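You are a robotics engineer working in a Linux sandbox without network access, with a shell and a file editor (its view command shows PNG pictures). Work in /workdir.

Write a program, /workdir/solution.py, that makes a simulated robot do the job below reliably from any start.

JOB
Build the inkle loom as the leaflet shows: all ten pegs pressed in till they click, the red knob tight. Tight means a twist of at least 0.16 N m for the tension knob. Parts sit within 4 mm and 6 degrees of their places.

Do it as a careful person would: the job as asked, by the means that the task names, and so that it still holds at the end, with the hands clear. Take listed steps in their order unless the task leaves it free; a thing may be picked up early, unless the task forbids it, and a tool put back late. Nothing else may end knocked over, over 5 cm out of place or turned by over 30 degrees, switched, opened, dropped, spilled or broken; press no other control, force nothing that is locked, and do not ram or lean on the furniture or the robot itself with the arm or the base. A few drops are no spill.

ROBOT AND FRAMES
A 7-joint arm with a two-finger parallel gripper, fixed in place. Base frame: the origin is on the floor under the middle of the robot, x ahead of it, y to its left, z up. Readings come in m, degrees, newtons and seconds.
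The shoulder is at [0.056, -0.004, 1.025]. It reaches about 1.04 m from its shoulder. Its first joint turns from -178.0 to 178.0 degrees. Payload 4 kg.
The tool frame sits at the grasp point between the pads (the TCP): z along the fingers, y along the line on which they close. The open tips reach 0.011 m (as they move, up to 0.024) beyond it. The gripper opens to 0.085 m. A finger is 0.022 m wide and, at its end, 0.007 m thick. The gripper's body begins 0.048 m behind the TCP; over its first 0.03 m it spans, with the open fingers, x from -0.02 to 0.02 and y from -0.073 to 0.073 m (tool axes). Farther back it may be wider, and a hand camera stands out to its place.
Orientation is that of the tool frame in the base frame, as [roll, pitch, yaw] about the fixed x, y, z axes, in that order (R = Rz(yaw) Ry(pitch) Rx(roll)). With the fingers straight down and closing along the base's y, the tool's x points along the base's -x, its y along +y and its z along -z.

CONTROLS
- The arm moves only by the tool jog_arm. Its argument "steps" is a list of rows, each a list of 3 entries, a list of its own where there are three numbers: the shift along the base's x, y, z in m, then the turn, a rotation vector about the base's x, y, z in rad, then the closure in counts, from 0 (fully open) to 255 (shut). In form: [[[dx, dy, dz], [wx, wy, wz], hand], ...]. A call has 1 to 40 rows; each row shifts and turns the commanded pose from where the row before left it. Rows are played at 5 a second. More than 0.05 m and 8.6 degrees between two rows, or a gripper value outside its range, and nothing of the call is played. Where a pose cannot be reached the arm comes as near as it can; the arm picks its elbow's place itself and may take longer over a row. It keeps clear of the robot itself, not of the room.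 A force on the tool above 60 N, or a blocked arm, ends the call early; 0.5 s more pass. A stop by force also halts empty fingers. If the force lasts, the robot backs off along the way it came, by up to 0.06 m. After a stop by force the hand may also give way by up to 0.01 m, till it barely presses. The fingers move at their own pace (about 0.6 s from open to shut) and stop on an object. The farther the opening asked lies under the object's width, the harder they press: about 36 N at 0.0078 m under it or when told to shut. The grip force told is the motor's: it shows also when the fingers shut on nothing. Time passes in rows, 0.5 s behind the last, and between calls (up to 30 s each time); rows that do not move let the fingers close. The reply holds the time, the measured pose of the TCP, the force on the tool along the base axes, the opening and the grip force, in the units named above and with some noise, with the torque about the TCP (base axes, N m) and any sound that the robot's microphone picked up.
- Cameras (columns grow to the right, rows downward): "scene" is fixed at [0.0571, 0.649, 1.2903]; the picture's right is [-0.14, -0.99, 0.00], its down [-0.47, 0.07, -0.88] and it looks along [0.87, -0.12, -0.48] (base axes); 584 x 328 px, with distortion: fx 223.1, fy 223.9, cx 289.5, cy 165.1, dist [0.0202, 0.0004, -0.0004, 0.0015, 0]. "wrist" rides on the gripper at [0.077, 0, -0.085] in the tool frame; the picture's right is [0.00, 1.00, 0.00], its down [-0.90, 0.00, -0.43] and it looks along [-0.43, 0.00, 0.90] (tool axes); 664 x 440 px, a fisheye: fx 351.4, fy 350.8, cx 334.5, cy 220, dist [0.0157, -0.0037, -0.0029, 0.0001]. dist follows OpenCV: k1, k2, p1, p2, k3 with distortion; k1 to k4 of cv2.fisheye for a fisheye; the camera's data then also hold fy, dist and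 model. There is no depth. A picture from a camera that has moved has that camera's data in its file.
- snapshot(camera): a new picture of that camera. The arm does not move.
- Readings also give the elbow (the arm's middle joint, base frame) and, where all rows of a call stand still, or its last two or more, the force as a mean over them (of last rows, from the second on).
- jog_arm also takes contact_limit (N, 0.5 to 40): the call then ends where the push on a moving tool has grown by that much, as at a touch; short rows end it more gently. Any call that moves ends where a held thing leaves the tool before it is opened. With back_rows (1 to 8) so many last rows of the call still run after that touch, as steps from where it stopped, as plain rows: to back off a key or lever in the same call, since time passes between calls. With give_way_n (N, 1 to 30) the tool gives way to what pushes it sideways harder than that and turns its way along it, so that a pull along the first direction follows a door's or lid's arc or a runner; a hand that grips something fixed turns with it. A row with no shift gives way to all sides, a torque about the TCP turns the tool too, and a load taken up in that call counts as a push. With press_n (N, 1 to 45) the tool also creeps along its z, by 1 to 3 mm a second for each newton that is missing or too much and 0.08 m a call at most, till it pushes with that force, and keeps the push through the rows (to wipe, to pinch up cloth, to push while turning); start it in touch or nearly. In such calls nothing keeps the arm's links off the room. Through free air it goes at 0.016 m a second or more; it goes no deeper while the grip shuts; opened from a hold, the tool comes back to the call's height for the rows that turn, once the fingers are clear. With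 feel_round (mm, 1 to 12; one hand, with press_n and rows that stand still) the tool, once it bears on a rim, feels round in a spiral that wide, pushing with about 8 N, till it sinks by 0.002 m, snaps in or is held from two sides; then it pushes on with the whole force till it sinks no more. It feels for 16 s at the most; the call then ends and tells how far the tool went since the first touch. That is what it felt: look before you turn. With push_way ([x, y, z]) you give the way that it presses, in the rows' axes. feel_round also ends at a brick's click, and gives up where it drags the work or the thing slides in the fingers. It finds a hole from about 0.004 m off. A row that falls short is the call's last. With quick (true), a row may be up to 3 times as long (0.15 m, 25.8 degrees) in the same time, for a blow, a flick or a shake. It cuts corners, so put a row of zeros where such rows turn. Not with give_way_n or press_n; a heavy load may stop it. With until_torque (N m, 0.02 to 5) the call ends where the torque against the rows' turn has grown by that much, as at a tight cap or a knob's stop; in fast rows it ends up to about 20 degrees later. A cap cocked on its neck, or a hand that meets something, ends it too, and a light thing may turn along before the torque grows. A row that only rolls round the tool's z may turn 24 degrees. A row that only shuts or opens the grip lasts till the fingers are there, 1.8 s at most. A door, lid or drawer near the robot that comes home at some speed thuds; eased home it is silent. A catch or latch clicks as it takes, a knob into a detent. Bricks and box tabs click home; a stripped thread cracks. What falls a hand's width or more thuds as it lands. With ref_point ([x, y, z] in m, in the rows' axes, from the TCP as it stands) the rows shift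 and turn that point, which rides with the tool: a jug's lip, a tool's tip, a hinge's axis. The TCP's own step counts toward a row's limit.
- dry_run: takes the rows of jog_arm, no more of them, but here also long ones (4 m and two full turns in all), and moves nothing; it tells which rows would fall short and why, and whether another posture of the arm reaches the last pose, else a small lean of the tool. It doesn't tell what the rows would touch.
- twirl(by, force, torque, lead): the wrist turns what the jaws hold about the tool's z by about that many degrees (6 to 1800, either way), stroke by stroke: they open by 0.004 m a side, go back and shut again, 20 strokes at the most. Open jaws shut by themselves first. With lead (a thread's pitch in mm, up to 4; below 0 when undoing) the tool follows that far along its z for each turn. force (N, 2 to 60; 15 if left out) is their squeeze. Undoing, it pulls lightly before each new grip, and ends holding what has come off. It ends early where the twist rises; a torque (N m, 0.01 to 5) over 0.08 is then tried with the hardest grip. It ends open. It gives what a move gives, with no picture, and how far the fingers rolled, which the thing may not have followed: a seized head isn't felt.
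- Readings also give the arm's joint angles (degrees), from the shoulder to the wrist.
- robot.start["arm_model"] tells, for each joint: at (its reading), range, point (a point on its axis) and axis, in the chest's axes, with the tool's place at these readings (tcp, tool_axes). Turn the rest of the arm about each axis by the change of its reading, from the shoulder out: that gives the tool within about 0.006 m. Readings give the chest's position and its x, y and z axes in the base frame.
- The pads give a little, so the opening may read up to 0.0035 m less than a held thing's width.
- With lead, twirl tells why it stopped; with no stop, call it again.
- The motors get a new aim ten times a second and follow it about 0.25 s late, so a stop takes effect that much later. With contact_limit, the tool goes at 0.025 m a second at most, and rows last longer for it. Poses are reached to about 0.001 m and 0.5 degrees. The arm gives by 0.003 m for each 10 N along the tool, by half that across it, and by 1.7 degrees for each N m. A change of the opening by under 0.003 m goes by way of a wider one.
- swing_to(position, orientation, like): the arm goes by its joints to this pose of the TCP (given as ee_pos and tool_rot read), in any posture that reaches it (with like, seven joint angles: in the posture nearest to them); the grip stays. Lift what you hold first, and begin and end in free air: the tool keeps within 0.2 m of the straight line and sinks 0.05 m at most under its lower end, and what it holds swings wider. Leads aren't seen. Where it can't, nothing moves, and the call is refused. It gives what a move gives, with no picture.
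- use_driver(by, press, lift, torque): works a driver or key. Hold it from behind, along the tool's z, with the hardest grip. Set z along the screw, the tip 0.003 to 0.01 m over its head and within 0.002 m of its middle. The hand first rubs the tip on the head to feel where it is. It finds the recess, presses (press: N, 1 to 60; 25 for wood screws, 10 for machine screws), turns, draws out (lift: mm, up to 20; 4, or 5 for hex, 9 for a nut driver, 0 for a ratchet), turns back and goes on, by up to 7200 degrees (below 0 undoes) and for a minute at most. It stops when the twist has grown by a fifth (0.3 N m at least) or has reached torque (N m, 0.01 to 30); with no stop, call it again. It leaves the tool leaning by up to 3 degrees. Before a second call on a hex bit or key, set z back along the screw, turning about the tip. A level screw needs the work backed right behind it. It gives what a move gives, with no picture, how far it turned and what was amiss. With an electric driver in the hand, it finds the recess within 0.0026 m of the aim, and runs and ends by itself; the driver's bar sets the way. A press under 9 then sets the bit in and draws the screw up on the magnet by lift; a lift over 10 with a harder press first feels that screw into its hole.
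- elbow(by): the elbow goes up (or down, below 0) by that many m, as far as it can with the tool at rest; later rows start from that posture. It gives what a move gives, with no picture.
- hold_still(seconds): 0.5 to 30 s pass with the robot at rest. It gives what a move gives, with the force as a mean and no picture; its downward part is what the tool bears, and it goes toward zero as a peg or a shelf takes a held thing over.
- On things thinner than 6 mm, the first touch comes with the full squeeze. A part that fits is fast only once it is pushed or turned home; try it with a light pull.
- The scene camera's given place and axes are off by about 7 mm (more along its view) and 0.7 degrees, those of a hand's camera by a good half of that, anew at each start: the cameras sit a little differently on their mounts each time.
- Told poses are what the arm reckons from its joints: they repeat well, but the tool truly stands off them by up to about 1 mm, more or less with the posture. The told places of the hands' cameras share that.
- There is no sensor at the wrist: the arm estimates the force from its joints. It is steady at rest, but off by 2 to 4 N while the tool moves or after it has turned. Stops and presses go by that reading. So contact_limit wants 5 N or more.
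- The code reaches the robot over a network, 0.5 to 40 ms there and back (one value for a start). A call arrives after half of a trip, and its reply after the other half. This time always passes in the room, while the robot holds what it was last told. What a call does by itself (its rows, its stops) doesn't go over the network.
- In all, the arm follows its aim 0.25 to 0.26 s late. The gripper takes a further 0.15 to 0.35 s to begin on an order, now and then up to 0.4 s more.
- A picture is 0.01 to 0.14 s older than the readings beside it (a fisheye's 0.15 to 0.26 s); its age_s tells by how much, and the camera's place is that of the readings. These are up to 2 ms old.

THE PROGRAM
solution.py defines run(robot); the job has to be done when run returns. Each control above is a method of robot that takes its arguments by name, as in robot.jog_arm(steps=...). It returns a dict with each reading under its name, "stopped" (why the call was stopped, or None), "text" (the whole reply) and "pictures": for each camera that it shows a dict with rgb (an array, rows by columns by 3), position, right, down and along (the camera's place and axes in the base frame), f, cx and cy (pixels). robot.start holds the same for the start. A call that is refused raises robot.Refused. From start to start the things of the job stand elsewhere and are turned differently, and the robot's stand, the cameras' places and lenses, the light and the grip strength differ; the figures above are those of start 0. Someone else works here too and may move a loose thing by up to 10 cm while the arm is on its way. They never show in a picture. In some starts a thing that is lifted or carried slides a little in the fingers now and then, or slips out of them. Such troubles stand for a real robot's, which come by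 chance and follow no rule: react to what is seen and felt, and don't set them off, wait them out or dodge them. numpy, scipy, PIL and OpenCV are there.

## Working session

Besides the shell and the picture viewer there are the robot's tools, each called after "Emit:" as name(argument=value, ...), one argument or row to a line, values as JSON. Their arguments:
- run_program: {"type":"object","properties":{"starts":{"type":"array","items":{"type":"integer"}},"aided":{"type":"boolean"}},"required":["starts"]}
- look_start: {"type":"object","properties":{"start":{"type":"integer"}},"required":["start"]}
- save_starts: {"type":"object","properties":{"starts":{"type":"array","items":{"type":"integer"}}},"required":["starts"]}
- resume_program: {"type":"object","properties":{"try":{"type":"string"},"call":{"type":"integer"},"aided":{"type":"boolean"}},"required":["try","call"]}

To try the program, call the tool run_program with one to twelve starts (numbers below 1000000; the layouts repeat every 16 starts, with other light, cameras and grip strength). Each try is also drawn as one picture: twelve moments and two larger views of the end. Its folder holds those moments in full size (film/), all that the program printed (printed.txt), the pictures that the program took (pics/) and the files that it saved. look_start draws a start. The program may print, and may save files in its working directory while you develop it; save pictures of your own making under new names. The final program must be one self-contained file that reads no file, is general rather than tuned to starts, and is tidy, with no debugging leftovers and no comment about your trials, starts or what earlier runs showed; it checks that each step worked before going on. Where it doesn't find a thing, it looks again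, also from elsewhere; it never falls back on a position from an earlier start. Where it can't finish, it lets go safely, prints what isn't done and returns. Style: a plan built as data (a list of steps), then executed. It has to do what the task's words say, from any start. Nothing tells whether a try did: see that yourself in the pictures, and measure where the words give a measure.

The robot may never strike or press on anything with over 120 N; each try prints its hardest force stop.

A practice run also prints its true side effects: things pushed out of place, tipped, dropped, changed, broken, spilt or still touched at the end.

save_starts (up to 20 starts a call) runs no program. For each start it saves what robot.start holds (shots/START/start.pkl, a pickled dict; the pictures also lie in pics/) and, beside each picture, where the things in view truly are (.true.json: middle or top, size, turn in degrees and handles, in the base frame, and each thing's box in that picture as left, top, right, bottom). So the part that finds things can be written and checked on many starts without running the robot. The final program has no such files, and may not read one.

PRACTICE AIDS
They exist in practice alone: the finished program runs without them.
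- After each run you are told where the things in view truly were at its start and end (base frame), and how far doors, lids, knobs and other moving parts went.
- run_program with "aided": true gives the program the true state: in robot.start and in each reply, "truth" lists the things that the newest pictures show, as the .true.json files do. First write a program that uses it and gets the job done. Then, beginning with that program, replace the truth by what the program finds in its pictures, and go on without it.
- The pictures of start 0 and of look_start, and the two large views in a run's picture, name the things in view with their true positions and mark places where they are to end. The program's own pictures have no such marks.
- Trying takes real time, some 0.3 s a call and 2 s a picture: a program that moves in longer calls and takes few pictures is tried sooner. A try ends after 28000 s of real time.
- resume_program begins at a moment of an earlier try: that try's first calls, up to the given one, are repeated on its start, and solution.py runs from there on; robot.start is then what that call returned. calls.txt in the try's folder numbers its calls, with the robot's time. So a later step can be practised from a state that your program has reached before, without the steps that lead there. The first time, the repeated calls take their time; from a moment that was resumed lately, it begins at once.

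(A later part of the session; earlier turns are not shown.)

```bash
cd /workdir && cmp solution.py tmp/final_071.py && echo same && wc -l solution.py
```

```text
same
1809 solution.py
```

Emit:
run_program(
  starts=[332,333,335,336,337],
)

```text
start 332: the program ran to its end; ended at 1065 s after 756 calls; force stops 0; side effects: none; picture: runs/074_start332/film.png
truly, at the start (base frame, m): short post middle [0.682, 0.14, 0.758], turned -142.0 degrees; tall post middle [0.893, 0.115, 0.758], turned -88.0 degrees; medium post middle [0.61, 0.059, 0.757], turned -128.0 degrees; tension block middle [0.494, 0.308, 0.762], turned 119.0 degrees; brass washer middle [0.534, 0.237, 0.76], turned -45.0 degrees; warp peg middle [0.258, 0.527, 0.763], turned -45.0 degrees; warp peg middle [0.288, 0.498, 0.763], turned -45.0 degrees; warp peg middle [0.318, 0.468, 0.763], turned -45.0 degrees; warp peg middle [0.347, 0.438, 0.763], turned -45.0 degrees; warp peg middle [0.377, 0.408, 0.763], turned -45.0 degrees; warp peg middle [0.35, 0.619, 0.763], turned -45.0 degrees; warp peg middle [0.38, 0.59, 0.763], turned -45.0 degrees; warp peg middle [0.41, 0.56, 0.763], turned -45.0 degrees; warp peg middle [0.439, 0.53, 0.763], turned -45.0 degrees; warp peg middle [0.469, 0.5, 0.763], turned -45.0 degrees; tension knob middle [0.835, 0.236, 0.759], turned 38.0 degrees
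truly, at the end (base frame, m): short post middle [0.554, 0.462, 0.816], turned -46.0 degrees; tall post middle [0.612, 0.4, 0.876], turned -46.0 degrees; medium post middle [0.742, 0.269, 0.836], turned -46.0 degrees; tension block middle [0.661, 0.312, 0.796], turned -45.0 degrees; warp peg middle [0.715, 0.241, 0.893], turned -46.0 degrees; warp peg middle [0.716, 0.243, 0.813], turned -45.0 degrees; warp peg middle [0.584, 0.373, 0.933], turned -46.0 degrees; warp peg middle [0.585, 0.374, 0.853], turned -46.0 degrees; warp peg middle [0.586, 0.374, 0.813], turned -46.0 degrees; warp peg middle [0.715, 0.241, 0.853], turned 139.0 degrees; warp peg middle [0.583, 0.372, 0.973], turned -45.0 degrees; warp peg middle [0.585, 0.373, 0.893], turned -46.0 degrees; warp peg middle [0.526, 0.434, 0.854], turned -46.0 degrees; warp peg middle [0.526, 0.435, 0.814], turned -46.0 degrees; tension knob middle [0.681, 0.334, 0.817], turned -77.0 degrees; loom base middle [0.635, 0.352, 0.784], turned -46.0 degrees
press peg 2 into the medium post: a move was cut short (stopped in row 15: the held thing left the tool; the commanded pose is now the measured one)
The loom is built.

start 333: the program ran to its end; ended at 1047 s after 712 calls; force stops 0; side effects: none; picture: runs/074_start333/film.png
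truly, at the start (base frame, m): short post middle [0.754, -0.009, 0.758], turned -45.0 degrees; tall post middle [0.899, -0.069, 0.758], turned -45.0 degrees; medium post middle [0.82, -0.046, 0.758], turned -45.0 degrees; tension block middle [0.418, 0.193, 0.762], turned 27.0 degrees; brass washer middle [0.569, 0.131, 0.76], turned -45.0 degrees; warp peg middle [0.294, 0.421, 0.763], turned -45.0 degrees; warp peg middle [0.323, 0.392, 0.763], turned -45.0 degrees; warp peg middle [0.353, 0.362, 0.763], turned -45.0 degrees; warp peg middle [0.383, 0.332, 0.763], turned -45.0 degrees; warp peg middle [0.412, 0.302, 0.763], turned -45.0 degrees; warp peg middle [0.386, 0.513, 0.763], turned -45.0 degrees; warp peg middle [0.415, 0.483, 0.763], turned -45.0 degrees; warp peg middle [0.445, 0.454, 0.763], turned -45.0 degrees; warp peg middle [0.475, 0.424, 0.763], turned -45.0 degrees; warp peg middle [0.504, 0.394, 0.763], turned -45.0 degrees; tension knob middle [0.714, 0.055, 0.759], turned 28.0 degrees
truly, at the end (base frame, m): short post middle [0.587, 0.354, 0.816], turned -45.0 degrees; tall post middle [0.646, 0.293, 0.876], turned -45.0 degrees; medium post middle [0.779, 0.164, 0.836], turned -45.0 degrees; tension block middle [0.696, 0.206, 0.796], turned -45.0 degrees; warp peg middle [0.751, 0.135, 0.894], turned -45.0 degrees; warp peg middle [0.752, 0.137, 0.813], turned -45.0 degrees; warp peg middle [0.619, 0.265, 0.933], turned -45.0 degrees; warp peg middle [0.62, 0.266, 0.853], turned -45.0 degrees; warp peg middle [0.621, 0.267, 0.813], turned -45.0 degrees; warp peg middle [0.752, 0.137, 0.853], turned -45.0 degrees; warp peg middle [0.618, 0.264, 0.973], turned -45.0 degrees; warp peg middle [0.62, 0.266, 0.893], turned -45.0 degrees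; warp peg middle [0.559, 0.326, 0.854], turned -45.0 degrees; warp peg middle [0.56, 0.326, 0.813], turned -44.0 degrees; tension knob middle [0.716, 0.228, 0.817], turned -94.0 degrees; loom base middle [0.67, 0.245, 0.784], turned -45.0 degrees
stand the short post in its mortise: a move was cut short (stopped in row 2: the held thing left the tool; the commanded pose is now the measured one)
The loom is built.

start 335: the program ran to its end; ended at 1065 s after 741 calls; force stops 0; side effects: none; picture: runs/074_start335/film.png
truly, at the start (base frame, m): short post middle [0.641, 0.057, 0.758], turned -49.0 degrees; tall post middle [0.9, -0.092, 0.758], turned -104.0 degrees; medium post middle [0.739, -0.119, 0.758], turned 54.0 degrees; tension block middle [0.471, 0.124, 0.762], turned -11.0 degrees; brass washer middle [0.605, 0.096, 0.76], turned -45.0 degrees; warp peg middle [0.329, 0.386, 0.763], turned -45.0 degrees; warp peg middle [0.359, 0.356, 0.763], turned -45.0 degrees; warp peg middle [0.388, 0.326, 0.763], turned -45.0 degrees; warp peg middle [0.418, 0.297, 0.763], turned -45.0 degrees; warp peg middle [0.448, 0.267, 0.763], turned -45.0 degrees; warp peg middle [0.421, 0.478, 0.763], turned -45.0 degrees; warp peg middle [0.451, 0.448, 0.763], turned -45.0 degrees; warp peg middle [0.48, 0.418, 0.763], turned -45.0 degrees; warp peg middle [0.51, 0.389, 0.763], turned -45.0 degrees; warp peg middle [0.54, 0.359, 0.763], turned -45.0 degrees; tension knob middle [0.53, 0.188, 0.759], turned -135.0 degrees
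truly, at the end (base frame, m): short post middle [0.626, 0.318, 0.816], turned -46.0 degrees; tall post middle [0.684, 0.256, 0.876], turned -46.0 degrees; medium post middle [0.814, 0.124, 0.836], turned -46.0 degrees; tension block middle [0.731, 0.168, 0.796], turned -46.0 degrees; warp peg middle [0.785, 0.097, 0.894], turned -46.0 degrees; warp peg middle [0.787, 0.097, 0.813], turned -46.0 degrees; warp peg middle [0.655, 0.228, 0.934], turned -46.0 degrees; warp peg middle [0.657, 0.229, 0.854], turned -46.0 degrees; warp peg middle [0.658, 0.23, 0.814], turned -46.0 degrees; warp peg middle [0.786, 0.097, 0.853], turned -46.0 degrees; warp peg middle [0.655, 0.228, 0.974], turned -46.0 degrees; warp peg middle [0.657, 0.229, 0.894], turned -46.0 degrees; warp peg middle [0.598, 0.291, 0.853], turned -46.0 degrees; warp peg middle [0.598, 0.291, 0.814], turned -46.0 degrees; tension knob middle [0.752, 0.189, 0.817], turned 131.0 degrees; loom base middle [0.706, 0.208, 0.784], turned -46.0 degrees
stand the tall post in its mortise: a move was cut short (stopped in row 8: the held thing left the tool; the commanded pose is now the measured one)
The loom is built.

start 336: the program ran to its end; ended at 1042 s after 740 calls; force stops 0; side effects: none; picture: runs/074_start336/film.png
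truly, at the start (base frame, m): short post middle [0.765, -0.069, 0.758], turned -32.0 degrees; tall post middle [0.964, -0.174, 0.756], turned -98.0 degrees; medium post middle [0.855, -0.081, 0.758], turned -45.0 degrees; tension block middle [0.47, 0.158, 0.762], turned 76.0 degrees; brass washer middle [0.605, 0.096, 0.76], turned -45.0 degrees; warp peg middle [0.329, 0.386, 0.763], turned -45.0 degrees; warp peg middle [0.359, 0.356, 0.763], turned -45.0 degrees; warp peg middle [0.388, 0.326, 0.763], turned -45.0 degrees; warp peg middle [0.418, 0.297, 0.763], turned -45.0 degrees; warp peg middle [0.448, 0.267, 0.763], turned -45.0 degrees; warp peg middle [0.421, 0.478, 0.763], turned -45.0 degrees; warp peg middle [0.451, 0.448, 0.763], turned -45.0 degrees; warp peg middle [0.48, 0.418, 0.763], turned -45.0 degrees; warp peg middle [0.51, 0.389, 0.763], turned -45.0 degrees; warp peg middle [0.54, 0.359, 0.763], turned -45.0 degrees; tension knob middle [0.657, -0.062, 0.753], turned -57.0 degrees
truly, at the end (base frame, m): short post middle [0.624, 0.32, 0.816], turned -45.0 degrees; tall post middle [0.683, 0.259, 0.876], turned -45.0 degrees; medium post middle [0.814, 0.128, 0.836], turned -45.0 degrees; tension block middle [0.732, 0.172, 0.796], turned -45.0 degrees; warp peg middle [0.785, 0.1, 0.894], turned -46.0 degrees; warp peg middle [0.787, 0.102, 0.814], turned -46.0 degrees; warp peg middle [0.655, 0.231, 0.934], turned -45.0 degrees; warp peg middle [0.657, 0.232, 0.854], turned -45.0 degrees; warp peg middle [0.657, 0.233, 0.814], turned -45.0 degrees; warp peg middle [0.786, 0.101, 0.853], turned -46.0 degrees; warp peg middle [0.654, 0.23, 0.973], turned -45.0 degrees; warp peg middle [0.656, 0.232, 0.894], turned -45.0 degrees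; warp peg middle [0.596, 0.293, 0.854], turned -45.0 degrees; warp peg middle [0.597, 0.294, 0.814], turned -45.0 degrees; tension knob middle [0.752, 0.193, 0.817], turned -167.0 degrees; loom base middle [0.706, 0.211, 0.784], turned -45.0 degrees
The loom is built.

start 337: the program ran to its end; ended at 1942 s after 785 calls; force stops 0; side effects: none; picture: runs/074_start337/film.png
truly, at the start (base frame, m): short post middle [0.684, -0.009, 0.758], turned -45.0 degrees; tall post middle [0.801, -0.136, 0.758], turned -23.0 degrees; medium post middle [0.749, -0.046, 0.758], turned -45.0 degrees; tension block middle [0.417, 0.104, 0.762], turned 20.0 degrees; brass washer middle [0.498, 0.131, 0.76], turned -45.0 degrees; warp peg middle [0.223, 0.421, 0.763], turned -45.0 degrees; warp peg middle [0.253, 0.391, 0.763], turned -45.0 degrees; warp peg middle [0.282, 0.362, 0.763], turned -45.0 degrees; warp peg middle [0.312, 0.332, 0.763], turned -45.0 degrees; warp peg middle [0.342, 0.302, 0.763], turned -45.0 degrees; warp peg middle [0.315, 0.513, 0.763], turned -45.0 degrees; warp peg middle [0.345, 0.483, 0.763], turned -45.0 degrees; warp peg middle [0.374, 0.454, 0.763], turned -45.0 degrees; warp peg middle [0.404, 0.424, 0.763], turned -45.0 degrees; warp peg middle [0.434, 0.394, 0.763], turned -45.0 degrees; tension knob middle [0.525, 0.034, 0.759], turned 26.0 degrees
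truly, at the end (base frame, m): short post middle [0.684, -0.009, 0.758], turned -45.0 degrees; tall post middle [0.801, -0.137, 0.758], turned -23.0 degrees; medium post middle [0.749, -0.046, 0.758], turned -45.0 degrees; tension block middle [0.628, 0.204, 0.796], turned -45.0 degrees; warp peg middle [0.223, 0.421, 0.763], turned -45.0 degrees; warp peg middle [0.253, 0.391, 0.763], turned -45.0 degrees; warp peg middle [0.283, 0.362, 0.763], turned -45.0 degrees; warp peg middle [0.312, 0.332, 0.763], turned -45.0 degrees; warp peg middle [0.342, 0.302, 0.763], turned -45.0 degrees; warp peg middle [0.315, 0.513, 0.763], turned -45.0 degrees; warp peg middle [0.345, 0.483, 0.763], turned -45.0 degrees; warp peg middle [0.375, 0.454, 0.763], turned -45.0 degrees; warp peg middle [0.404, 0.424, 0.763], turned -45.0 degrees; warp peg middle [0.434, 0.394, 0.763], turned -45.0 degrees; tension knob middle [0.647, 0.227, 0.817], turned -92.0 degrees; loom base middle [0.601, 0.244, 0.784], turned -45.0 degrees
set the tension block over the stud: the block cannot be taken the right way round
set the tension block over the stud: the block lies where it cannot be taken
stand the short post in its mortise: the short post is nowhere to be seen
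stand the short post in its mortise: the short post is nowhere to be seen
stand the short post in its mortise: the short post is nowhere to be seen
stand the short post in its mortise: the short post is nowhere to be seen
stand the short post in its mortise: the short post is nowhere to be seen
stand the short post in its mortise: the short post is nowhere to be seen
stand the short post in its mortise: the short post is nowhere to be seen
stand the short post in its mortise: the short post is nowhere to be seen
Not done: stand the short post in its mortise; stand the medium post in its mortise; stand the tall post in its mortise; press peg 1 into the short post; press peg 2 into the short post; press peg 1 into the tall post; press peg 2 into the tall post; press peg 3 into the tall post; press peg 4 into the tall post; press peg 5 into the tall post; press peg 1 into the medium post; press peg 2 into the medium post; press peg 3 into the medium post; take the hand clear
```

```bash
cd /workdir && cat runs/074_start337/printed.txt | head -30; ls runs/074_start337 runs/074_start337/pics | head -40; ls runs/074_start337/pics | wc -l; ls src; wc -l src/*; grep -n "nowhere to be seen" -r src
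```

```text
set the tension block over the stud: the block cannot be taken the right way round
set the tension block over the stud: the block lies where it cannot be taken
stand the short post in its mortise: the short post is nowhere to be seen
stand the short post in its mortise: the short post is nowhere to be seen
stand the short post in its mortise: the short post is nowhere to be seen
stand the short post in its mortise: the short post is nowhere to be seen
stand the short post in its mortise: the short post is nowhere to be seen
stand the short post in its mortise: the short post is nowhere to be seen
stand the short post in its mortise: the short post is nowhere to be seen
stand the short post in its mortise: the short post is nowhere to be seen
Not done: stand the short post in its mortise; stand the medium post in its mortise; stand the tall post in its mortise; press peg 1 into the short post; press peg 2 into the short post; press peg 1 into the tall post; press peg 2 into the tall post; press peg 3 into the tall post; press peg 4 into the tall post; press peg 5 into the tall post; press peg 1 into the medium post; press peg 2 into the medium post; press peg 3 into the medium post; take the hand clear
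runs/074_start337:
calls.txt
film
film.png
pics
printed.txt
solution.py

runs/074_start337/pics:
000_scene.json
000_scene.png
000_wrist.json
000_wrist.png
004_wrist.json
004_wrist.png
008_wrist.json
008_wrist.png
012_wrist.json
012_wrist.png
015_wrist.json
015_wrist.png
019_wrist.json
019_wrist.png
023_wrist.json
023_wrist.png
026_wrist.json
026_wrist.png
030_wrist.json
030_wrist.png
033_wrist.json
033_wrist.png
037_wrist.json
037_wrist.png
040_wrist.json
040_wrist.png
044_wrist.json
044_wrist.png
048_wrist.json
048_wrist.png
052_wrist.json
450
p0_head.py
p1_geom.py
p2_parts.py
p3_vision.py
p4_arm.py
p5_scout.py
p6_plan.py
p7_job.py
   15 src/p0_head.py
  154 src/p1_geom.py
  185 src/p2_parts.py
  273 src/p3_vision.py
  240 src/p4_arm.py
  260 src/p5_scout.py
  263 src/p6_plan.py
  419 src/p7_job.py
 1809 total
src/p5_scout.py:85:        raise Trouble("the base is nowhere to be seen")
src/p5_scout.py:205:        raise Trouble(f"the {kind_of(name)} is nowhere to be seen")
```

View /workdir/runs/074_start337/film.png

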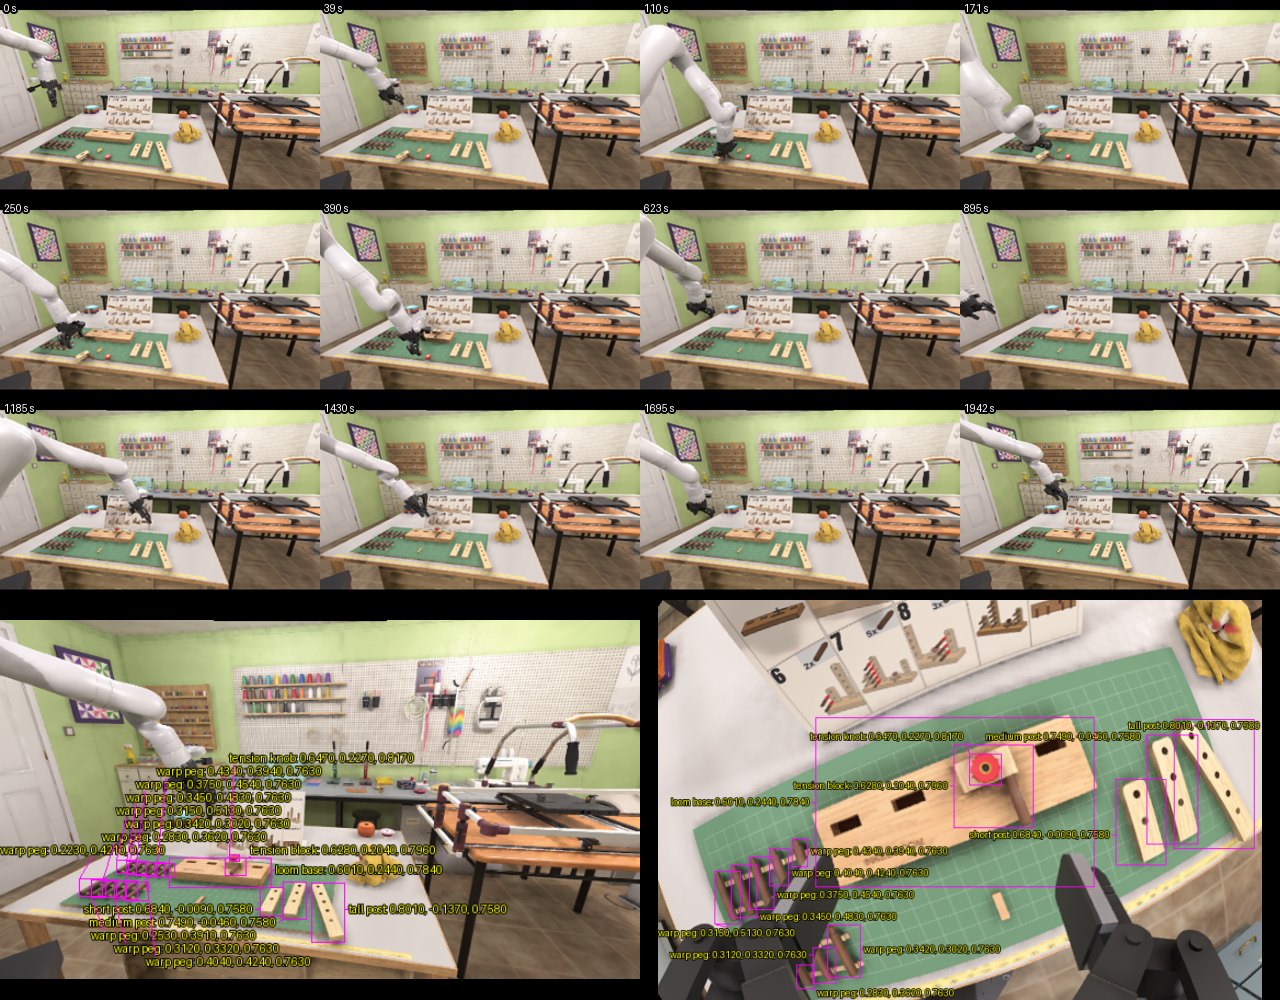

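```bash
cd /workdir && grep -n "^def \|^class \|^    def " solution.py | head -200
```

```text
22:def unit(a):
27:def sin(angle):
31:def cos(angle):
35:def pose(place=(0, 0, 0), turn=(0, 0, 0)):
43:def frame(place, z, x):
52:def shifted(T, by):
56:def backed(T, distance):
61:def turned(T, point, turn):
65:def carry(T, points):
69:def turn_between(A, B):
73:def angle_between(a, b):
77:def tilt_of(T):
81:def between(A, B, step=0.04, laps=0):
96:def through(*poses, step=0.04):
100:class Kinematics:
105:    def __init__(self, start):
115:    def forward(self, joints):
129:    def postures(self, T):
147:    def margin(self, joints):
153:    def ease(self, T):
156:    def follow(self, joints, path):
185:def peg_holes(name):
190:def rectangle(x0, x1, y0, y1):
194:def arc(x, y, radius, start=0, end=360, pieces=24):
199:def box_points(low, high, pitch):
206:class Shape:
212:    def __init__(self, pitch, round_about=None, rough=0):
217:    def line(self, a, b, face, side, dark=0):
222:    def ring(self, outline, z, face=Z, walled=True, dark=0, place=np.eye(4)):
231:    def hole(self, outline, z, face=Z, dark=1):
234:    def prism(self, outline, low, high):
237:    def rod(self, a, b, radius, solid=True):
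243:    def chamfer(self, end, out, radius, size):
252:    def box(self, low, high):
256:    def points(self):
259:    def seen_from(self, eye):
277:    def hides(self, eye, points, inset):
289:def make_shapes():
329:def fingertip(width):
334:def finger_boxes(width):
352:def hand_points(width):
371:def resample(image, pixels):
376:def greenish(rgb):
382:class Camera:
385:    def __init__(self):
390:class Picture:
391:    def __init__(self, data, tool, width, camera):
401:    def pose(self):
404:    def lens(self, points):
411:    def project(self, points):
414:    def shows(self, point):
417:    def mask_fingers(self):
424:    def colour(self, name):
444:    def match(self, shape, T, reach, others=()):
486:    def misfit(self, T, points, normals, pixels):
498:class Fit:
503:    def merit(self):
508:def fit(shape, start, pictures, slack, reaches=(8, 4, 2, 1), others=(), about=np.eye(4), calibrate=False):
543:def knob_spin(picture, T):
554:def make_patterns():
576:def kernels(patches, middle, yaw, cell):
591:def plan_view(pictures, ground, colours, others):
608:def spot(name, pictures, around, span, others=(), count=3, allowed=lambda places: True):
632:class Trouble(Exception):
636:class Arm:
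642:    def __init__(self, robot):
650:    def read(self, reply):
657:    def play(self, path=(), still=0, **options):
671:    def run(self, path):
678:    def go(self, *poses):
681:    def feel(self, T, limit=9):
685:    def grip(self, opening):
689:    def swing(self, T, joints):
699:    def trim(self, most=np.inf):
705:    def picture(self):
710:    def outward(self, place):
715:def kind_of(name):
719:def shape_of(name):
724:class Room:
732:    def lay_out(self, mat):
741:    def note_cradles(self):
750:    def on_mat(self, points, inset=0):
753:    def things(self, *but):
757:    def gaps(self, path, points, *but):
767:    def gap(self, path, points, *but):
774:class Pilot:
777:    def __init__(self, arm, room):
781:    def toll(self, path):
787:    def routes(self, A, B, points, laps, *but):
798:    def try_route(self, goal, ahead, points, wanted):
809:    def travel(self, goal, ahead=()):
819:    def parked(self, T):
825:    def change_posture(self, goal, ahead, points):
838:    def swing_in_stages(self, joints, points):
845:    def viewpoints(self, at, distance, aside, ahead, roll):
857:    def look(self, at, distance=0.22, aside=0, ahead=0, roll=0):
883:def middle_of(name):
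888:def guesses(kind, T, anyhow):
901:def look_alikes(name, T):
912:def levelled(name, T):
919:class Scout:
922:    def __init__(self, pilot):
926:    def green_middle(self, picture):
937:    def glimpse_base(self):
954:    def find_base(self):
968:    def check_base(self, picture, *others):
987:    def best_fit(self, name, starts, pictures):
999:    def recognise(self, name, pictures, around, span, count=1, anyhow=False):
1030:    def survey(self):
1040:    def take_stock(self, pictures):
1050:    def refit(self, name, T):
1054:    def locate(self, name):
1074:    def confirm(self, name):
1085:    def check_hold(self, name, hold, picture):
1102:    def find_hole(self, hole, held):
1111:    def check_seat(self, name, seat, play=0.003):
1136:class Hold:
1145:class Goal:
1153:def cost_of(choice):
1157:def make_hold(point, heading, tilt, floor, width, play, cost):
1165:def holds_of(kind):
1195:def fitting_holds(kind):
1206:def overturned(holds):
1211:class Planner:
1212:    def __init__(self, pilot):
1216:    def untried(self, tool):
1220:    def fits_in(self, name, T, hold):
1228:    def load(self, name, tool):
1231:    def work_path(self, goal, tool):
1234:    def choose(self, name, T, holds, goals, welcome=lambda goal: True):
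1261:    def carry_path(self, name, T, hold, goal, laps):
1272:    def free_places(self, name, hold):
1297:    def slides(self, name, shift):
1303:    def shoves(self, name):
1321:    def end_shoves(self, name):
1331:    def shove_path(self, name, at, shift):
1353:    def sweep_path(self):
1374:    def turning_hold(self, T):
1405:class Builder:
1406:    def __init__(self, robot):
1413:    def reach(self, grasp):
1417:    def pick(self, name, hold, path):
1437:    def in_hand(self):
1440:    def take_aim(self):
1446:    def release(self, hold):
1452:    def bring(self, goal):
1457:    def lay_down(self, goal):
1466:    def drag(self, name):
1482:    def sweep_washer(self):
1497:    def fetch(self, name, goals):
1521:    def relay(self, name, holds, places, *welcome):
1529:    def stand_backwards(self, name):
1544:    def lower(self, goal, entry):
1563:    def find_kit(self):
1567:    def set_block(self):
1572:    def set_washer(self):
1582:    def set_post(self, name):
1587:    def start_knob(self):
1600:    def knob_seat(self):
1604:    def wind(self, angle):
1616:    def reach_for_knob(self):
1627:    def wind_back(self, hold, angle):
1637:    def stroke(self, hold, angle):
1645:    def wind_knob_down(self):
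1653:    def line_block_up(self):
1669:    def tighten_knob(self):
1690:    def press_peg(self, post, number):
1712:    def twist_in(self, seat, give):
1738:    def stand_clear(self):
1741:    def recover(self):
1764:class Step:
1789:def attempt(builder, step, refusal):
1806:def run(robot):
```

```bash
cd /workdir && sed -n 495,630p solution.py; sed -n 883,1084p solution.py
```

```text
@dataclass
class Fit:
    pose: np.ndarray
    support: float
    count: int

    def merit(self):
        """Edges that were found speak for the pose, and those that were not against it."""
        return self.count * (self.support - 0.5)


def fit(shape, start, pictures, slack, reaches=(8, 4, 2, 1), others=(), about=np.eye(4), calibrate=False):
    """Moves a shape from start till its edges lie on those of the pictures.

    slack is how far it is expected to move along and round the axes of about, a frame fixed in the shape. With
    calibrate, the camera's place on its mount is found along with it.
    """
    T, camera = start.copy(), pictures[0].camera
    sway = np.eye(12)
    sway[:3, :3] = sway[3:6, 3:6] = about[:3, :3].T
    sway[:3, 3:6] = about[:3, :3].T @ np.radians(np.cross(np.eye(3), about[:3, 3])).T
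    sway /= np.r_[slack, np.multiply((0.004,) * 3 + (0.5,) * 3, 1 if calibrate else 1e-6)][:, None]
    stiffness = sway.T @ sway
    if shape.round_about is not None:
        stiffness[3 + shape.round_about, 3 + shape.round_about] += 1e6
    errors = weights = np.zeros(0)
    for reach in reaches:
        matches = [picture.match(shape, T, reach, others) for picture in pictures]
        weights = np.concatenate([match[3] for match in matches])
        for width in (reach + 2, reach / 2 + 1, reach / 4 + 0.5, reach / 8 + 0.4):
            parts = [picture.misfit(T, *match[:3]) for picture, match in zip(pictures, matches)]
            errors = np.concatenate([part[0] for part in parts])
            slopes = np.vstack([np.c_[part[1], part[2]] for part in parts])
            trust = weights / (1 + (errors / width) ** 2) ** 2 * 0.3
            moved = inv(start) @ T
            drift = np.r_[moved[:3, 3], turn_between(np.eye(4), moved), np.zeros(6)]
            step = -np.linalg.solve(slopes.T * trust @ slopes + stiffness,
                                    slopes.T * trust @ errors + stiffness @ drift)
            T = T @ pose(step[:3], step[3:6])
            if calibrate:
                camera.correction = camera.correction @ pose(step[6:9], step[9:])
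    nearest = min(norm(picture.pose[:3, 3] - T[:3, 3]) for picture in pictures)
    on_edge = np.minimum(1, 3 * weights) * (np.abs(errors) < max(1.2, shape.rough * pictures[0].focus[0] / nearest))
    return Fit(T, on_edge.sum() / max(len(on_edge), 1), len(on_edge))


def knob_spin(picture, T):
    """How the knob at T is turned, up to whole lobes; read off the part of its rim that has no wall behind it."""
    angles = np.arange(0, 360, 30 / KNOB_LOBES)
    out = np.c_[cos(angles), sin(angles), 0 * angles]
    rings = out * np.arange(0.013, 0.018, 0.0004)[:, None, None] + Z * 0.008
    redness = (np.log(resample(picture.rgb, picture.project(carry(T, rings))) + 4) @ (1, -2, 1)).mean(0)
    ripple = redness - np.mean([np.roll(redness, k) for k in range(-6, 6)], 0)
    clear = np.clip(0.5 - 4 * (unit(carry(inv(T), picture.pose[:3, 3]) - rings.mean(0)) * out).sum(-1), 0, 1)
    return np.angle((clear * ripple) @ np.exp(1j * KNOB_LOBES * np.radians(angles)), deg=True) / KNOB_LOBES


def make_patterns():
    """How each part looks from above: the height of its top over its origin, and patches of colour with weights."""
    patterns = {
        "base": (0, [(rectangle(-0.175, 0.175, -0.05, 0.05), "wood", 0.8)]
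                 + [(rectangle(x - 0.018, x + 0.018, 0.014, 0.026), "hole", 0.1) for x in MORTISE_X.values()]),
        "block": (0.011, [(rectangle(-0.033, 0.033, -0.017, 0.017), "wood", 0.6),
                          (rectangle(0.017, 0.027, -0.075, -0.022), "brown", 0.4),
                          (rectangle(-0.007, 0.007, -0.003, 0.003), "hole", 0.1)]),
        "washer": (0.001, [(arc(0, 0, 0.013), "brass", 1.1)]),
        "knob": (0.004, [(arc(0, 0, 0.015), "red", 1.2)]),
        "peg": (0.002, [(rectangle(-0.006, 0.006, -0.069, 0.009), "brown", 1.1)]
                + [(rectangle(-0.006, 0.006, y, y + 0.02), "brown", -0.6) for y in (-0.100, 0.020)])}
    for name, length in POST_LENGTH.items():
        holes = [(arc(0, y, 0.004), "hole", 0.1) for y in peg_holes(name)[-2:]]
        holes += [(arc(0, 0.056, 0.004), "hole", 0.1), (arc(0, 0.017, 0.005), "hole", -0.2)]
        patterns[name] = (POST_FACE, [(rectangle(-0.02, 0.02, 0, length), "wood", 0.8)] + holes)
    return patterns


PATTERNS = make_patterns()


def kernels(patches, middle, yaw, cell):
    """Filters, one for each colour, that answer to the patches and not to the same colour round about them."""
    half = int(max(norm(outline - middle, axis=-1).max() for outline, _, _ in patches) / cell) + 6
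    filters = {}
    for outline, colour, weight in patches:
        corners = (outline - middle) @ [[cos(yaw), sin(yaw)], [-sin(yaw), cos(yaw)]] / cell + half
        patch = cv2.fillConvexPoly(np.zeros((2 * half + 1,) * 2, np.float32), (corners * 16).astype(np.int32), 1, 8, 4)
        answer = patch / patch.sum()
        if colour != "hole":
            rim = cv2.dilate(patch, np.ones((7, 7))) - cv2.dilate(patch, np.ones((3, 3)))
            answer -= rim / rim.sum()
        filters[colour] = filters.get(colour, 0) + answer * weight
    return filters


def plan_view(pictures, ground, colours, others):
    """Maps of colours over points on a level, merged from the pictures that show them best, without known things."""
    maps, total = dict.fromkeys(colours, 0), 1e-3
    for picture in pictures:
        free = picture.free.copy()
        for other, place in others:
            for low, high in other.boxes:
                outline = picture.project(carry(place, box_points(low, high, 0.02)))
                cv2.fillConvexPoly(free, cv2.convexHull(outline.round().astype(np.int32)), 0)
        pixels, sight = picture.project(ground), picture.pose[:3, 3] - ground
        weight = resample(free, pixels) * np.maximum(unit(sight)[..., 2] - 0.4, 0) ** 4 / (sight ** 2).sum(-1)
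        for colour in colours:
            maps[colour] += weight * resample(picture.colour(colour), pixels)
        total += weight
    return {colour: np.float32(maps[colour] / total) for colour in colours}


def spot(name, pictures, around, span, others=(), count=3, allowed=lambda places: True):
    """Likely poses of a part that lies flat round about a point and at its height, as (score, pose), best first."""
    top, patches = PATTERNS[name]
    cell = 0.004 if name == "base" else 0.0025
    xs, ys = (np.arange(-span, span, cell) + at for at in around[:2])
    ground = np.stack(np.broadcast_arrays(xs[None], ys[:, None], around[2] + top), -1)
    maps = plan_view(pictures, ground, {colour for _, colour, _ in patches}, others)
    outline = patches[0][0]
    middle, length = outline.mean(0), np.ptp(outline, axis=0).max()
    yaws = [0] if name in ("washer", "knob") else np.arange(0, 180 if name == "peg" else 360, min(8, 1.2 / length))
    scores = np.array([sum(cv2.filter2D(maps[colour], -1, kernel, borderType=cv2.BORDER_CONSTANT)
                           for colour, kernel in kernels(patches, middle, yaw, cell).items()) for yaw in yaws])
    best, found = scores.max(0) * allowed(ground), []
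    for _ in range(count):
        row, column = np.unravel_index(best.argmax(), best.shape)
        T = pose((xs[column], ys[row], around[2]), Z * yaws[scores[:, row, column].argmax()])
        found.append((best[row, column], T @ pose(np.r_[-middle, 0])))
        cv2.circle(best, (int(column), int(row)), int(0.025 / cell), -1, -1)
    return found



# ---------------------------------------------------------------- the arm and the room it moves in
def middle_of(name):
    corners = np.concatenate(shape_of(name).boxes)
    return (corners.min(0) + corners.max(0)) / 2


def guesses(kind, T, anyhow):
    """The poses that a part may have when it looks like T from above."""
    turns = [0 * Z] + [Z * 180] * (kind == "peg")
    if kind == "knob":
        turns += [np.array([cos(way), sin(way), 0]) * tilt for way in range(0, 360, 45) for tilt in (45, 90)]
    elif kind == "washer":
        turns += [np.array([cos(way), sin(way), 0]) * 32 for way in range(0, 360, 45)]
    elif anyhow:
        turns += [X * 22, X * -22] + [Y * 20, Y * -20] * (kind != "peg")
    return [shifted(T, Z * rise) @ turned(np.eye(4), middle_of(kind), turn)
            for turn in turns for rise in {0, OTHER_HEIGHT.get(kind, 0)}]


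def look_alikes(name, T):
    """The parts that may show much the same edges as the named one at T, each with the poses in which it does."""
    turns = [0 * Z] + {"peg": [Z], "washer": [], "knob": []}.get(kind_of(name), [X, Y, Z])
    ends = {name: [T]}
    if name in POST_LENGTH:
        ends = {other: [T @ pose(Y * slide) for slide in {0, POST_LENGTH[name] - length}]
                for other, length in POST_LENGTH.items()}
    return {other: [P @ turned(np.eye(4), middle_of(other) * (other != "block"), axis * 180)
                    for P in poses for axis in turns] for other, poses in ends.items()}


def levelled(name, T):
    """The pose laid flat, if it is as flat as the camera can tell."""
    if tilt_of(T) > (2 if name in POST_LENGTH else 5):
        return T
    return frame(carry(T, middle_of(name)), Z, T[:3, 0]) @ pose(-middle_of(name))


class Scout:
    """Keeps the room up to date with the wrist camera."""

    def __init__(self, pilot):
        self.pilot, self.arm, self.room = pilot, pilot.arm, pilot.room
        self.views, self.surveys, self.sway = [], 0, 0

    def green_middle(self, picture):
        """The middle of the green that a picture shows on the bench, or None."""
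        xs = np.arange(-1.1, 1.1, 0.01)
        ground = np.stack(np.broadcast_arrays(xs[None], xs[:, None], BENCH_HEIGHTS.mean()), -1)
        pixels = picture.project(ground)
        green = greenish(resample(picture.rgb, pixels)) & (resample(picture.free, pixels) > 0.9)
        count, labels, sizes, _ = cv2.connectedComponentsWithStats(green.astype(np.uint8))
        if count < 2 or sizes[1:, 4].max() < 150:
            return None
        return ground[labels == 1 + sizes[1:, 4].argmax()].mean(0)

    def glimpse_base(self):
        """Looks down from high up, wherever green shows and then round the robot, till the base is in view."""
        ahead = self.arm.outward(self.arm.pose[:3, 3]) * 0.65 + Z * BENCH_HEIGHTS.mean()
        picture = self.arm.first_picture
        for turn in (0, 0, 40, -40, 80, -80, 130, -130):
            at = self.green_middle(picture)
            if at is None or turn:
                at = carry(pose(turn=Z * turn), ahead)
            with suppress(Trouble):
                picture = self.pilot.look(at, 0.47, ahead=15)
            spots = [spot("base", [picture], np.r_[at[:2], z], 0.45, count=1)[0] for z in BENCH_HEIGHTS]
            score, T = max(spots, key=lambda s: s[0])
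            found = fit(SHAPES["base"], T, [picture], (0.02, 0.02, 0.03, 0.01, 0.01, 4), (14, 8, 4, 2, 1))
            if score > 0.6 and found.support > 0.5:
                return found.pose
        raise Trouble("the base is nowhere to be seen")

    def find_base(self):
        """Finds the base and, from pictures all round it, how the camera sits."""
        self.room.base = self.glimpse_base()
        self.room.lay_out(self.room.base @ pose((0, -0.05, -BASE_HEIGHT)))
        pictures = [self.pilot.look(carry(self.room.base, (x, 0, 0)), *view) for x, *view in CALIBRATION_VIEWS]
        found = fit(SHAPES["base"], self.room.base, pictures, (0.02, 0.02, 0.02, 0.01, 0.01, 3),
                    (20, 14, 8, 4, 2, 1, 1), calibrate=True)
        if found.support < 0.6:
            self.arm.camera.correction = np.eye(4)
            raise Trouble("the base does not show clearly")
        self.room.base = found.pose
        self.room.lay_out(fit(SHAPES["mat"], found.pose @ pose((0, -0.05, -BASE_HEIGHT)), pictures,
                              (0.02, 0.02, 1e-5, 0.01, 0.01, 2), (14, 8, 4, 2)).pose)

    def check_base(self, picture, *others):
        """Follows the base if it has slid, or has been moved within the picture."""
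        room, level = self.room, self.room.mat[2, 3] + BASE_HEIGHT

        def refit(start):
            start = frame(np.r_[start[:2, 3], level], Z, start[:3, 0] * np.sign(start[:3, 0] @ room.base[:3, 0]))
            hiding = replace(room, base=start).things("base") + list(others)
            return fit(SHAPES["base"], start, [picture], (0.004, 0.004, 0.0007, 0.15, 0.15, 2), (10, 4, 2, 1), hiding)

        found = refit(room.base)
        if found.support < 0.75:
            starts = [room.base @ pose((x, y, 0), Z * turn)
                      for x in (-0.005, 0.005) for y in (0, 0.007, 0.014) for turn in (-6, -2, 2, 6)]
            starts += [T for _, T in spot("base", [picture], np.r_[room.base[:2, 3], level], 0.35, count=1)]
            found = max([found, *map(refit, starts)], key=lambda f: f.support * np.sqrt(f.count))
        if found.support < 0.55:
            raise Trouble("the base is not where it was")
        room.base = found.pose

    def best_fit(self, name, starts, pictures):
        """Fits a part from several starts, in the two nearest pictures; it must rest on something and in nothing."""
        shape, middle, others = shape_of(name), middle_of(name), self.room.things(name)
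        at = carry(starts[0], middle)
        near = sorted(pictures, key=lambda picture: norm(picture.pose[:3, 3] - at) + (not picture.shows(at)))[:2]
        fits = [fit(shape, T, near, (0.01, 0.01, 0.01, 8, 8, 6), reaches, others, pose(middle))
                for T in starts for reaches in ((12, 6, 3, 1), (4, 3, 2, 1))]
        for found in sorted(fits, key=Fit.merit, reverse=True):
            if found.count > 20 and -0.012 < self.room.gap([found.pose], shape.points(), name, "leaflet") < 0.02:
                return found
        return Fit(starts[0], 0, 1000)

    def recognise(self, name, pictures, around, span, count=1, anyhow=False):
        """The poses of up to count parts like the named one round about a point: flat on the mat, or lying anyhow.

        Where a post turns out to be another than the one looked for, that is noted.
        """
        room, kind, middle, found = self.room, kind_of(name), middle_of(name), []
        level = room.mat[2, 3] + REST_HEIGHT[kind]
        levels = [(level, room.things(name))] + anyhow * [(level + BASE_HEIGHT, room.things(name, "base"))]
        if anyhow and kind == "knob":
            levels.append((level + BASE_HEIGHT + STUD[2], []))
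        least, tries = (0.85, count + 4) if anyhow else (0.92 if kind == "peg" else 1.1, count + 2)

        def allowed(places):
            """Off the mat many a dark edge looks like a peg."""
            return anyhow or kind != "peg" or room.on_mat(places, 0.008)

        spots = [(score / 2, self.best_fit(name, guesses(kind, T, anyhow), pictures)) for z, hiding in levels
                 for score, T in spot(kind, pictures, np.r_[around[:2], z], span, hiding, tries, allowed)
                 if score > 0.3]
        for likeness, rough in sorted(spots, key=lambda s: s[0] + s[1].support, reverse=True)[:count + 2]:
            if len(found) < count and all(norm(carry(T, middle) - carry(rough.pose, middle)) > 0.014 for T in found):
                fits = {other: self.best_fit(other, starts, pictures)
                        for other, starts in look_alikes(name, rough.pose).items() if other not in room.fitted}
                other = max(fits, key=lambda other: fits[other].merit())
                if likeness + fits[other].support > least:
                    if other == name:
                        found.append(levelled(name, fits[name].pose))
                    else:
                        room.loose.setdefault(other, levelled(other, fits[other].pose))
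        return found

    def survey(self):
        """Looks over the whole mat, each time from somewhere else, and notes the loose parts, the plainest first."""
        room, self.sway = self.room, (0, 1, -1, 2, -2)[self.surveys % 5]
        pictures = [self.pilot.look(carry(room.mat, (x + 0.03 * self.sway, -0.05, 0)), 0.34, 8 * self.sway)
                    for x in (-0.36, -0.18, 0, 0.17, 0.34)]
        self.take_stock(pictures)
        if not self.surveys:
            room.note_cradles()
        self.surveys += 1

    def take_stock(self, pictures):
        room = self.room
        room.loose, self.views = {}, []
        for anyhow, kind in itertools.product((False, True), REST_HEIGHT):
            names = [f"peg {i}" for i in range(PEG_COUNT)] if kind == "peg" else [kind]
            missing = [name for name in names if name not in room.loose]
            count = len(missing) - sum(kind_of(name) == kind for name in room.fitted)
            if count > 0:
                room.loose.update(zip(missing, self.recognise(kind, pictures, room.mat[:3, 3], 0.58, count, anyhow)))

    def refit(self, name, T):
        return fit(shape_of(name), T, self.views, (0.005, 0.005, 0.005, 5, 5, 5), (8, 4, 2, 1),
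                   self.room.things(name), pose(middle_of(name)))

    def locate(self, name):
        """Finds just where a loose part lies, from two sides; looks over the whole mat if it has gone."""
        room = self.room
        for again in range(4):
            if again:
                self.survey()
            if name in room.loose:
                at = carry(room.loose[name], middle_of(name))
                distance, stance = 0.25 if name in POST_LENGTH else 0.21, (25, 180) if kind_of(name) == "peg" else ()
                self.views = [self.pilot.look(at, distance, aside + 3 * self.sway, *stance) for aside in (-17, 17)]
                best = self.refit(name, room.loose[name])
                places = self.recognise(name, self.views, at, 0.2) or [
                    T for T in self.recognise(name, self.views, at, 0.2, anyhow=True)
                    if best.support < 0.7 or norm(carry(T, middle_of(name)) - at) < 0.06]
                best = max([best] + [self.refit(name, T) for T in places], key=Fit.merit)
                if best.support > 0.55:
                    room.loose[name] = levelled(name, best.pose)
                    return
        raise Trouble(f"the {kind_of(name)} is nowhere to be seen")

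    def confirm(self, name):
        """Checks from above that a located part is still there, and refines its pose."""
        shape, T, others, picture = shape_of(name), self.room.loose[name], self.room.things(name), self.arm.picture()
        slack, about = (0.002, 0.002, 0.002, 2, 2, 2), pose(middle_of(name))
        T = levelled(name, fit(shape, T, self.views + [picture], slack, (4, 2, 1), others, about).pose)
        now = fit(shape, T, [picture], (0.001, 0.001, 0.0002, 0.1, 0.1, 1), (4, 2, 1), others, about)
        if now.support < 0.5:
            self.views = []
            raise Trouble(f"the {kind_of(name)} has moved")
        self.room.loose[name] = now.pose
```

```bash
cd /workdir && ls dev | tr '\n' ' '; echo; ls runs/074_start337/pics/*.png | sed 's/.*\///' | tr '\n' ' ' | head -c 1500; echo; cat runs/074_start337/pics/012_wrist.json; sed -n 1,30p runs/074_start337/calls.txt | cut -c1-150; cat dev/replay.py 2>/dev/null | head -80; nproc
```

```text
build.py data.py ed.py explore_head.py fake.py geo.py harness.py kin_test.py mech_head.py mech_post.py mont.py pinv_test.py replay.py restate.py survey.py vis.py 
000_scene.png 000_wrist.png 004_wrist.png 008_wrist.png 012_wrist.png 015_wrist.png 019_wrist.png 023_wrist.png 026_wrist.png 030_wrist.png 033_wrist.png 037_wrist.png 040_wrist.png 044_wrist.png 048_wrist.png 052_wrist.png 055_wrist.png 064_wrist.png 068_wrist.png 077_wrist.png 080_wrist.png 091_wrist.png 095_wrist.png 103_wrist.png 107_wrist.png 118_wrist.png 121_wrist.png 129_wrist.png 132_wrist.png 136_wrist.png 144_wrist.png 147_wrist.png 151_wrist.png 154_wrist.png 157_wrist.png 160_wrist.png 163_wrist.png 167_wrist.png 170_wrist.png 173_wrist.png 176_wrist.png 184_wrist.png 190_wrist.png 193_wrist.png 196_wrist.png 200_wrist.png 207_wrist.png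 213_wrist.png 216_wrist.png 220_wrist.png 223_wrist.png 230_wrist.png 241_wrist.png 244_wrist.png 249_wrist.png 257_wrist.png 265_wrist.png 272_wrist.png 280_wrist.png 287_wrist.png 296_wrist.png 299_wrist.png 304_wrist.png 312_wrist.png 319_wrist.png 326_wrist.png 333_wrist.png 340_wrist.png 346_wrist.png 349_wrist.png 352_wrist.png 355_wrist.png 358_wrist.png 361_wrist.png 365_wrist.png 368_wrist.png 371_wrist.png 374_wrist.png 377_wrist.png 381_wrist.png 384_wrist.png 387_wrist.png 390_wrist.png 393_wrist.png 397_wrist.png 400_wrist.png 403_wrist.png 406_wrist.png 409_wrist.png 412_wrist.png 416_wrist.png 419_wrist.png 422_wrist.png 425_wrist.png 428_wrist.png 432_wrist.png 435_wrist.png 438_wrist.png 441_wrist.png 444_wrist.png 448_wrist.png 451_wrist.png 454_wrist.png 457_wrist.png 460_wrist.png 463_wrist.png 467_wrist.png 47
{"position": [0.7372, 0.1072, 1.1298], "right": [0.1615, -0.9869, 0.0033], "down": [-0.9869, -0.1615, -0.0059], "along": [0.0064, -0.0023, -1.0], "f": 351.4, "cx": 334.5, "cy": 220.0, "fy": 350.8, "dist": [0.0157, -0.0037, -0.0029, 0.0001], "model": "fisheye", "age_s": 0.186}1 4.4 s jog_arm
2 5.1 s jog_arm
3 5.2 s snapshot
4 11.9 s jog_arm
5 12.6 s jog_arm
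6 12.7 s snapshot
7 19.8 s jog_arm
8 20.5 s jog_arm
9 20.6 s snapshot
10 24.0 s jog_arm
11 24.7 s jog_arm
12 24.7 s snapshot
13 27.5 s jog_arm
14 28.2 s jog_arm
15 28.2 s snapshot
16 32.6 s jog_arm
17 33.3 s jog_arm
18 33.3 s snapshot
19 36.3 s jog_arm
20 37.1 s jog_arm
21 37.1 s snapshot
22 38.9 s jog_arm
23 39.6 s jog_arm
24 39.6 s snapshot
25 41.6 s jog_arm
26 42.4 s jog_arm
27 42.4 s snapshot
28 44.0 s jog_arm
29 44.7 s jog_arm
30 44.8 s snapshot
"""exec me: replays fits of a dev run. R=Run('017_start13'); R.pic(id); R.refit(index); R.show(index)"""
import sys,glob,json,pickle,os
sys.path.insert(0,'/workdir/dev'); import geo
for f in sorted(glob.glob('/workdir/src/p*.py')): exec(compile(open(f).read(),f,'exec'))
np.set_printoptions(precision=2,suppress=True,linewidth=200)
U=np.array([1,-1,0])/2**.5; V=np.array([1,1,0])/2**.5
uvz=lambda x: np.array([x@U,x@V,x[2]])
def overlay(p,items,k=2,crop=None,reach=1,others=()):
    im=cv2.resize(p.rgb.clip(0,255).astype(np.uint8),None,fx=k,fy=k,interpolation=cv2.INTER_CUBIC)
    e=cv2.resize(p.free,None,fx=k,fy=k,interpolation=cv2.INTER_NEAREST); im[cv2.Canny((e*255).astype(np.uint8),50,100)>0]=(0,120,255)
    allp=[np.zeros((0,2))]
    for shape,T in items:
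        pts,n,px,w=p.match(shape,T,reach,others); pr=p.project(carry(T,pts)); allp.append(pr)
        for a,b,ww in zip(pr,px,w):
            ok=np.linalg.norm(a-b)<1.2 and ww>0.1
            cv2.circle(im,tuple(np.round(((a+0.5)*k-0.5)*8).astype(int)),8,(0,255,255) if ok else (255,0,255),-1,cv2.LINE_AA,3)
    if crop:
        P=np.vstack(allp); c=(P.min(0)+P.max(0))/2*k if len(P) else np.array([332,220])*k
        im=cv2.getRectSubPix(im,crop,tuple(map(float,c)))
    return im
class Run:
    def __init__(s,name):
        s.dir=sorted(glob.glob('/workdir/runs/'+name+'*'))[-1]; s.trace=pickle.load(open(s.dir+'/trace.pkl','rb')); s.cam=Camera(); s.cache={}
        s.meta={e[1]:e for e in s.trace if e[0]=='pic'}
        s.files=sorted(glob.glob(s.dir+'/pics/*_wrist.png'),key=lambda f:int(os.path.basename(f).split('_')[0]))
        P=np.array([json.load(open(f[:-3]+'json'))['position'] for f in s.files]); F=s.files; s.files={}
        M=carry(inv(s.meta[1][2]),P); M=M[norm(M-(0.077,0,-0.085),axis=1).argmin()]
        for i,e in sorted(s.meta.items()):
            d=norm(P-carry(e[2],M),axis=1); d2=d+1e-5*np.abs(np.arange(len(F))-i); s.files[i-1]=F[d2.argmin()] if d[d2.argmin()]<0.003 else None
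    def pic(s,i):
        if i not in s.cache:
            e=s.meta[i]; s.cache[i]=Picture(geo.load_pic(s.files[i-1]),e[2],e[3],s.cam); s.cache[i].truth=e[4]
        return s.cache[i]
    def args(s,i):
        _,who,kind,start,ids,slack,reaches,others,about,cal,corr,res,sup=s.trace[i]; s.cam.correction=corr.copy()
        return dict(shape=SHAPES[kind],start=start,pictures=[s.pic(j) for j in ids],slack=slack,reaches=reaches,others=[(SHAPES[k],T) for k,T in others],about=about,calibrate=cal)
    def refit(s,i,**kw): return fit(**{**s.args(i),**kw})
    def show(s,i,k=2,crop=(660,500),again=False,**kw):
        T=s.refit(i,**kw).pose if again else s.trace[i][-2]; a=s.args(i)
        return [overlay(p,[(a['shape'],T)],k,crop,1,a['others']) for p in a['pictures']]
2
```

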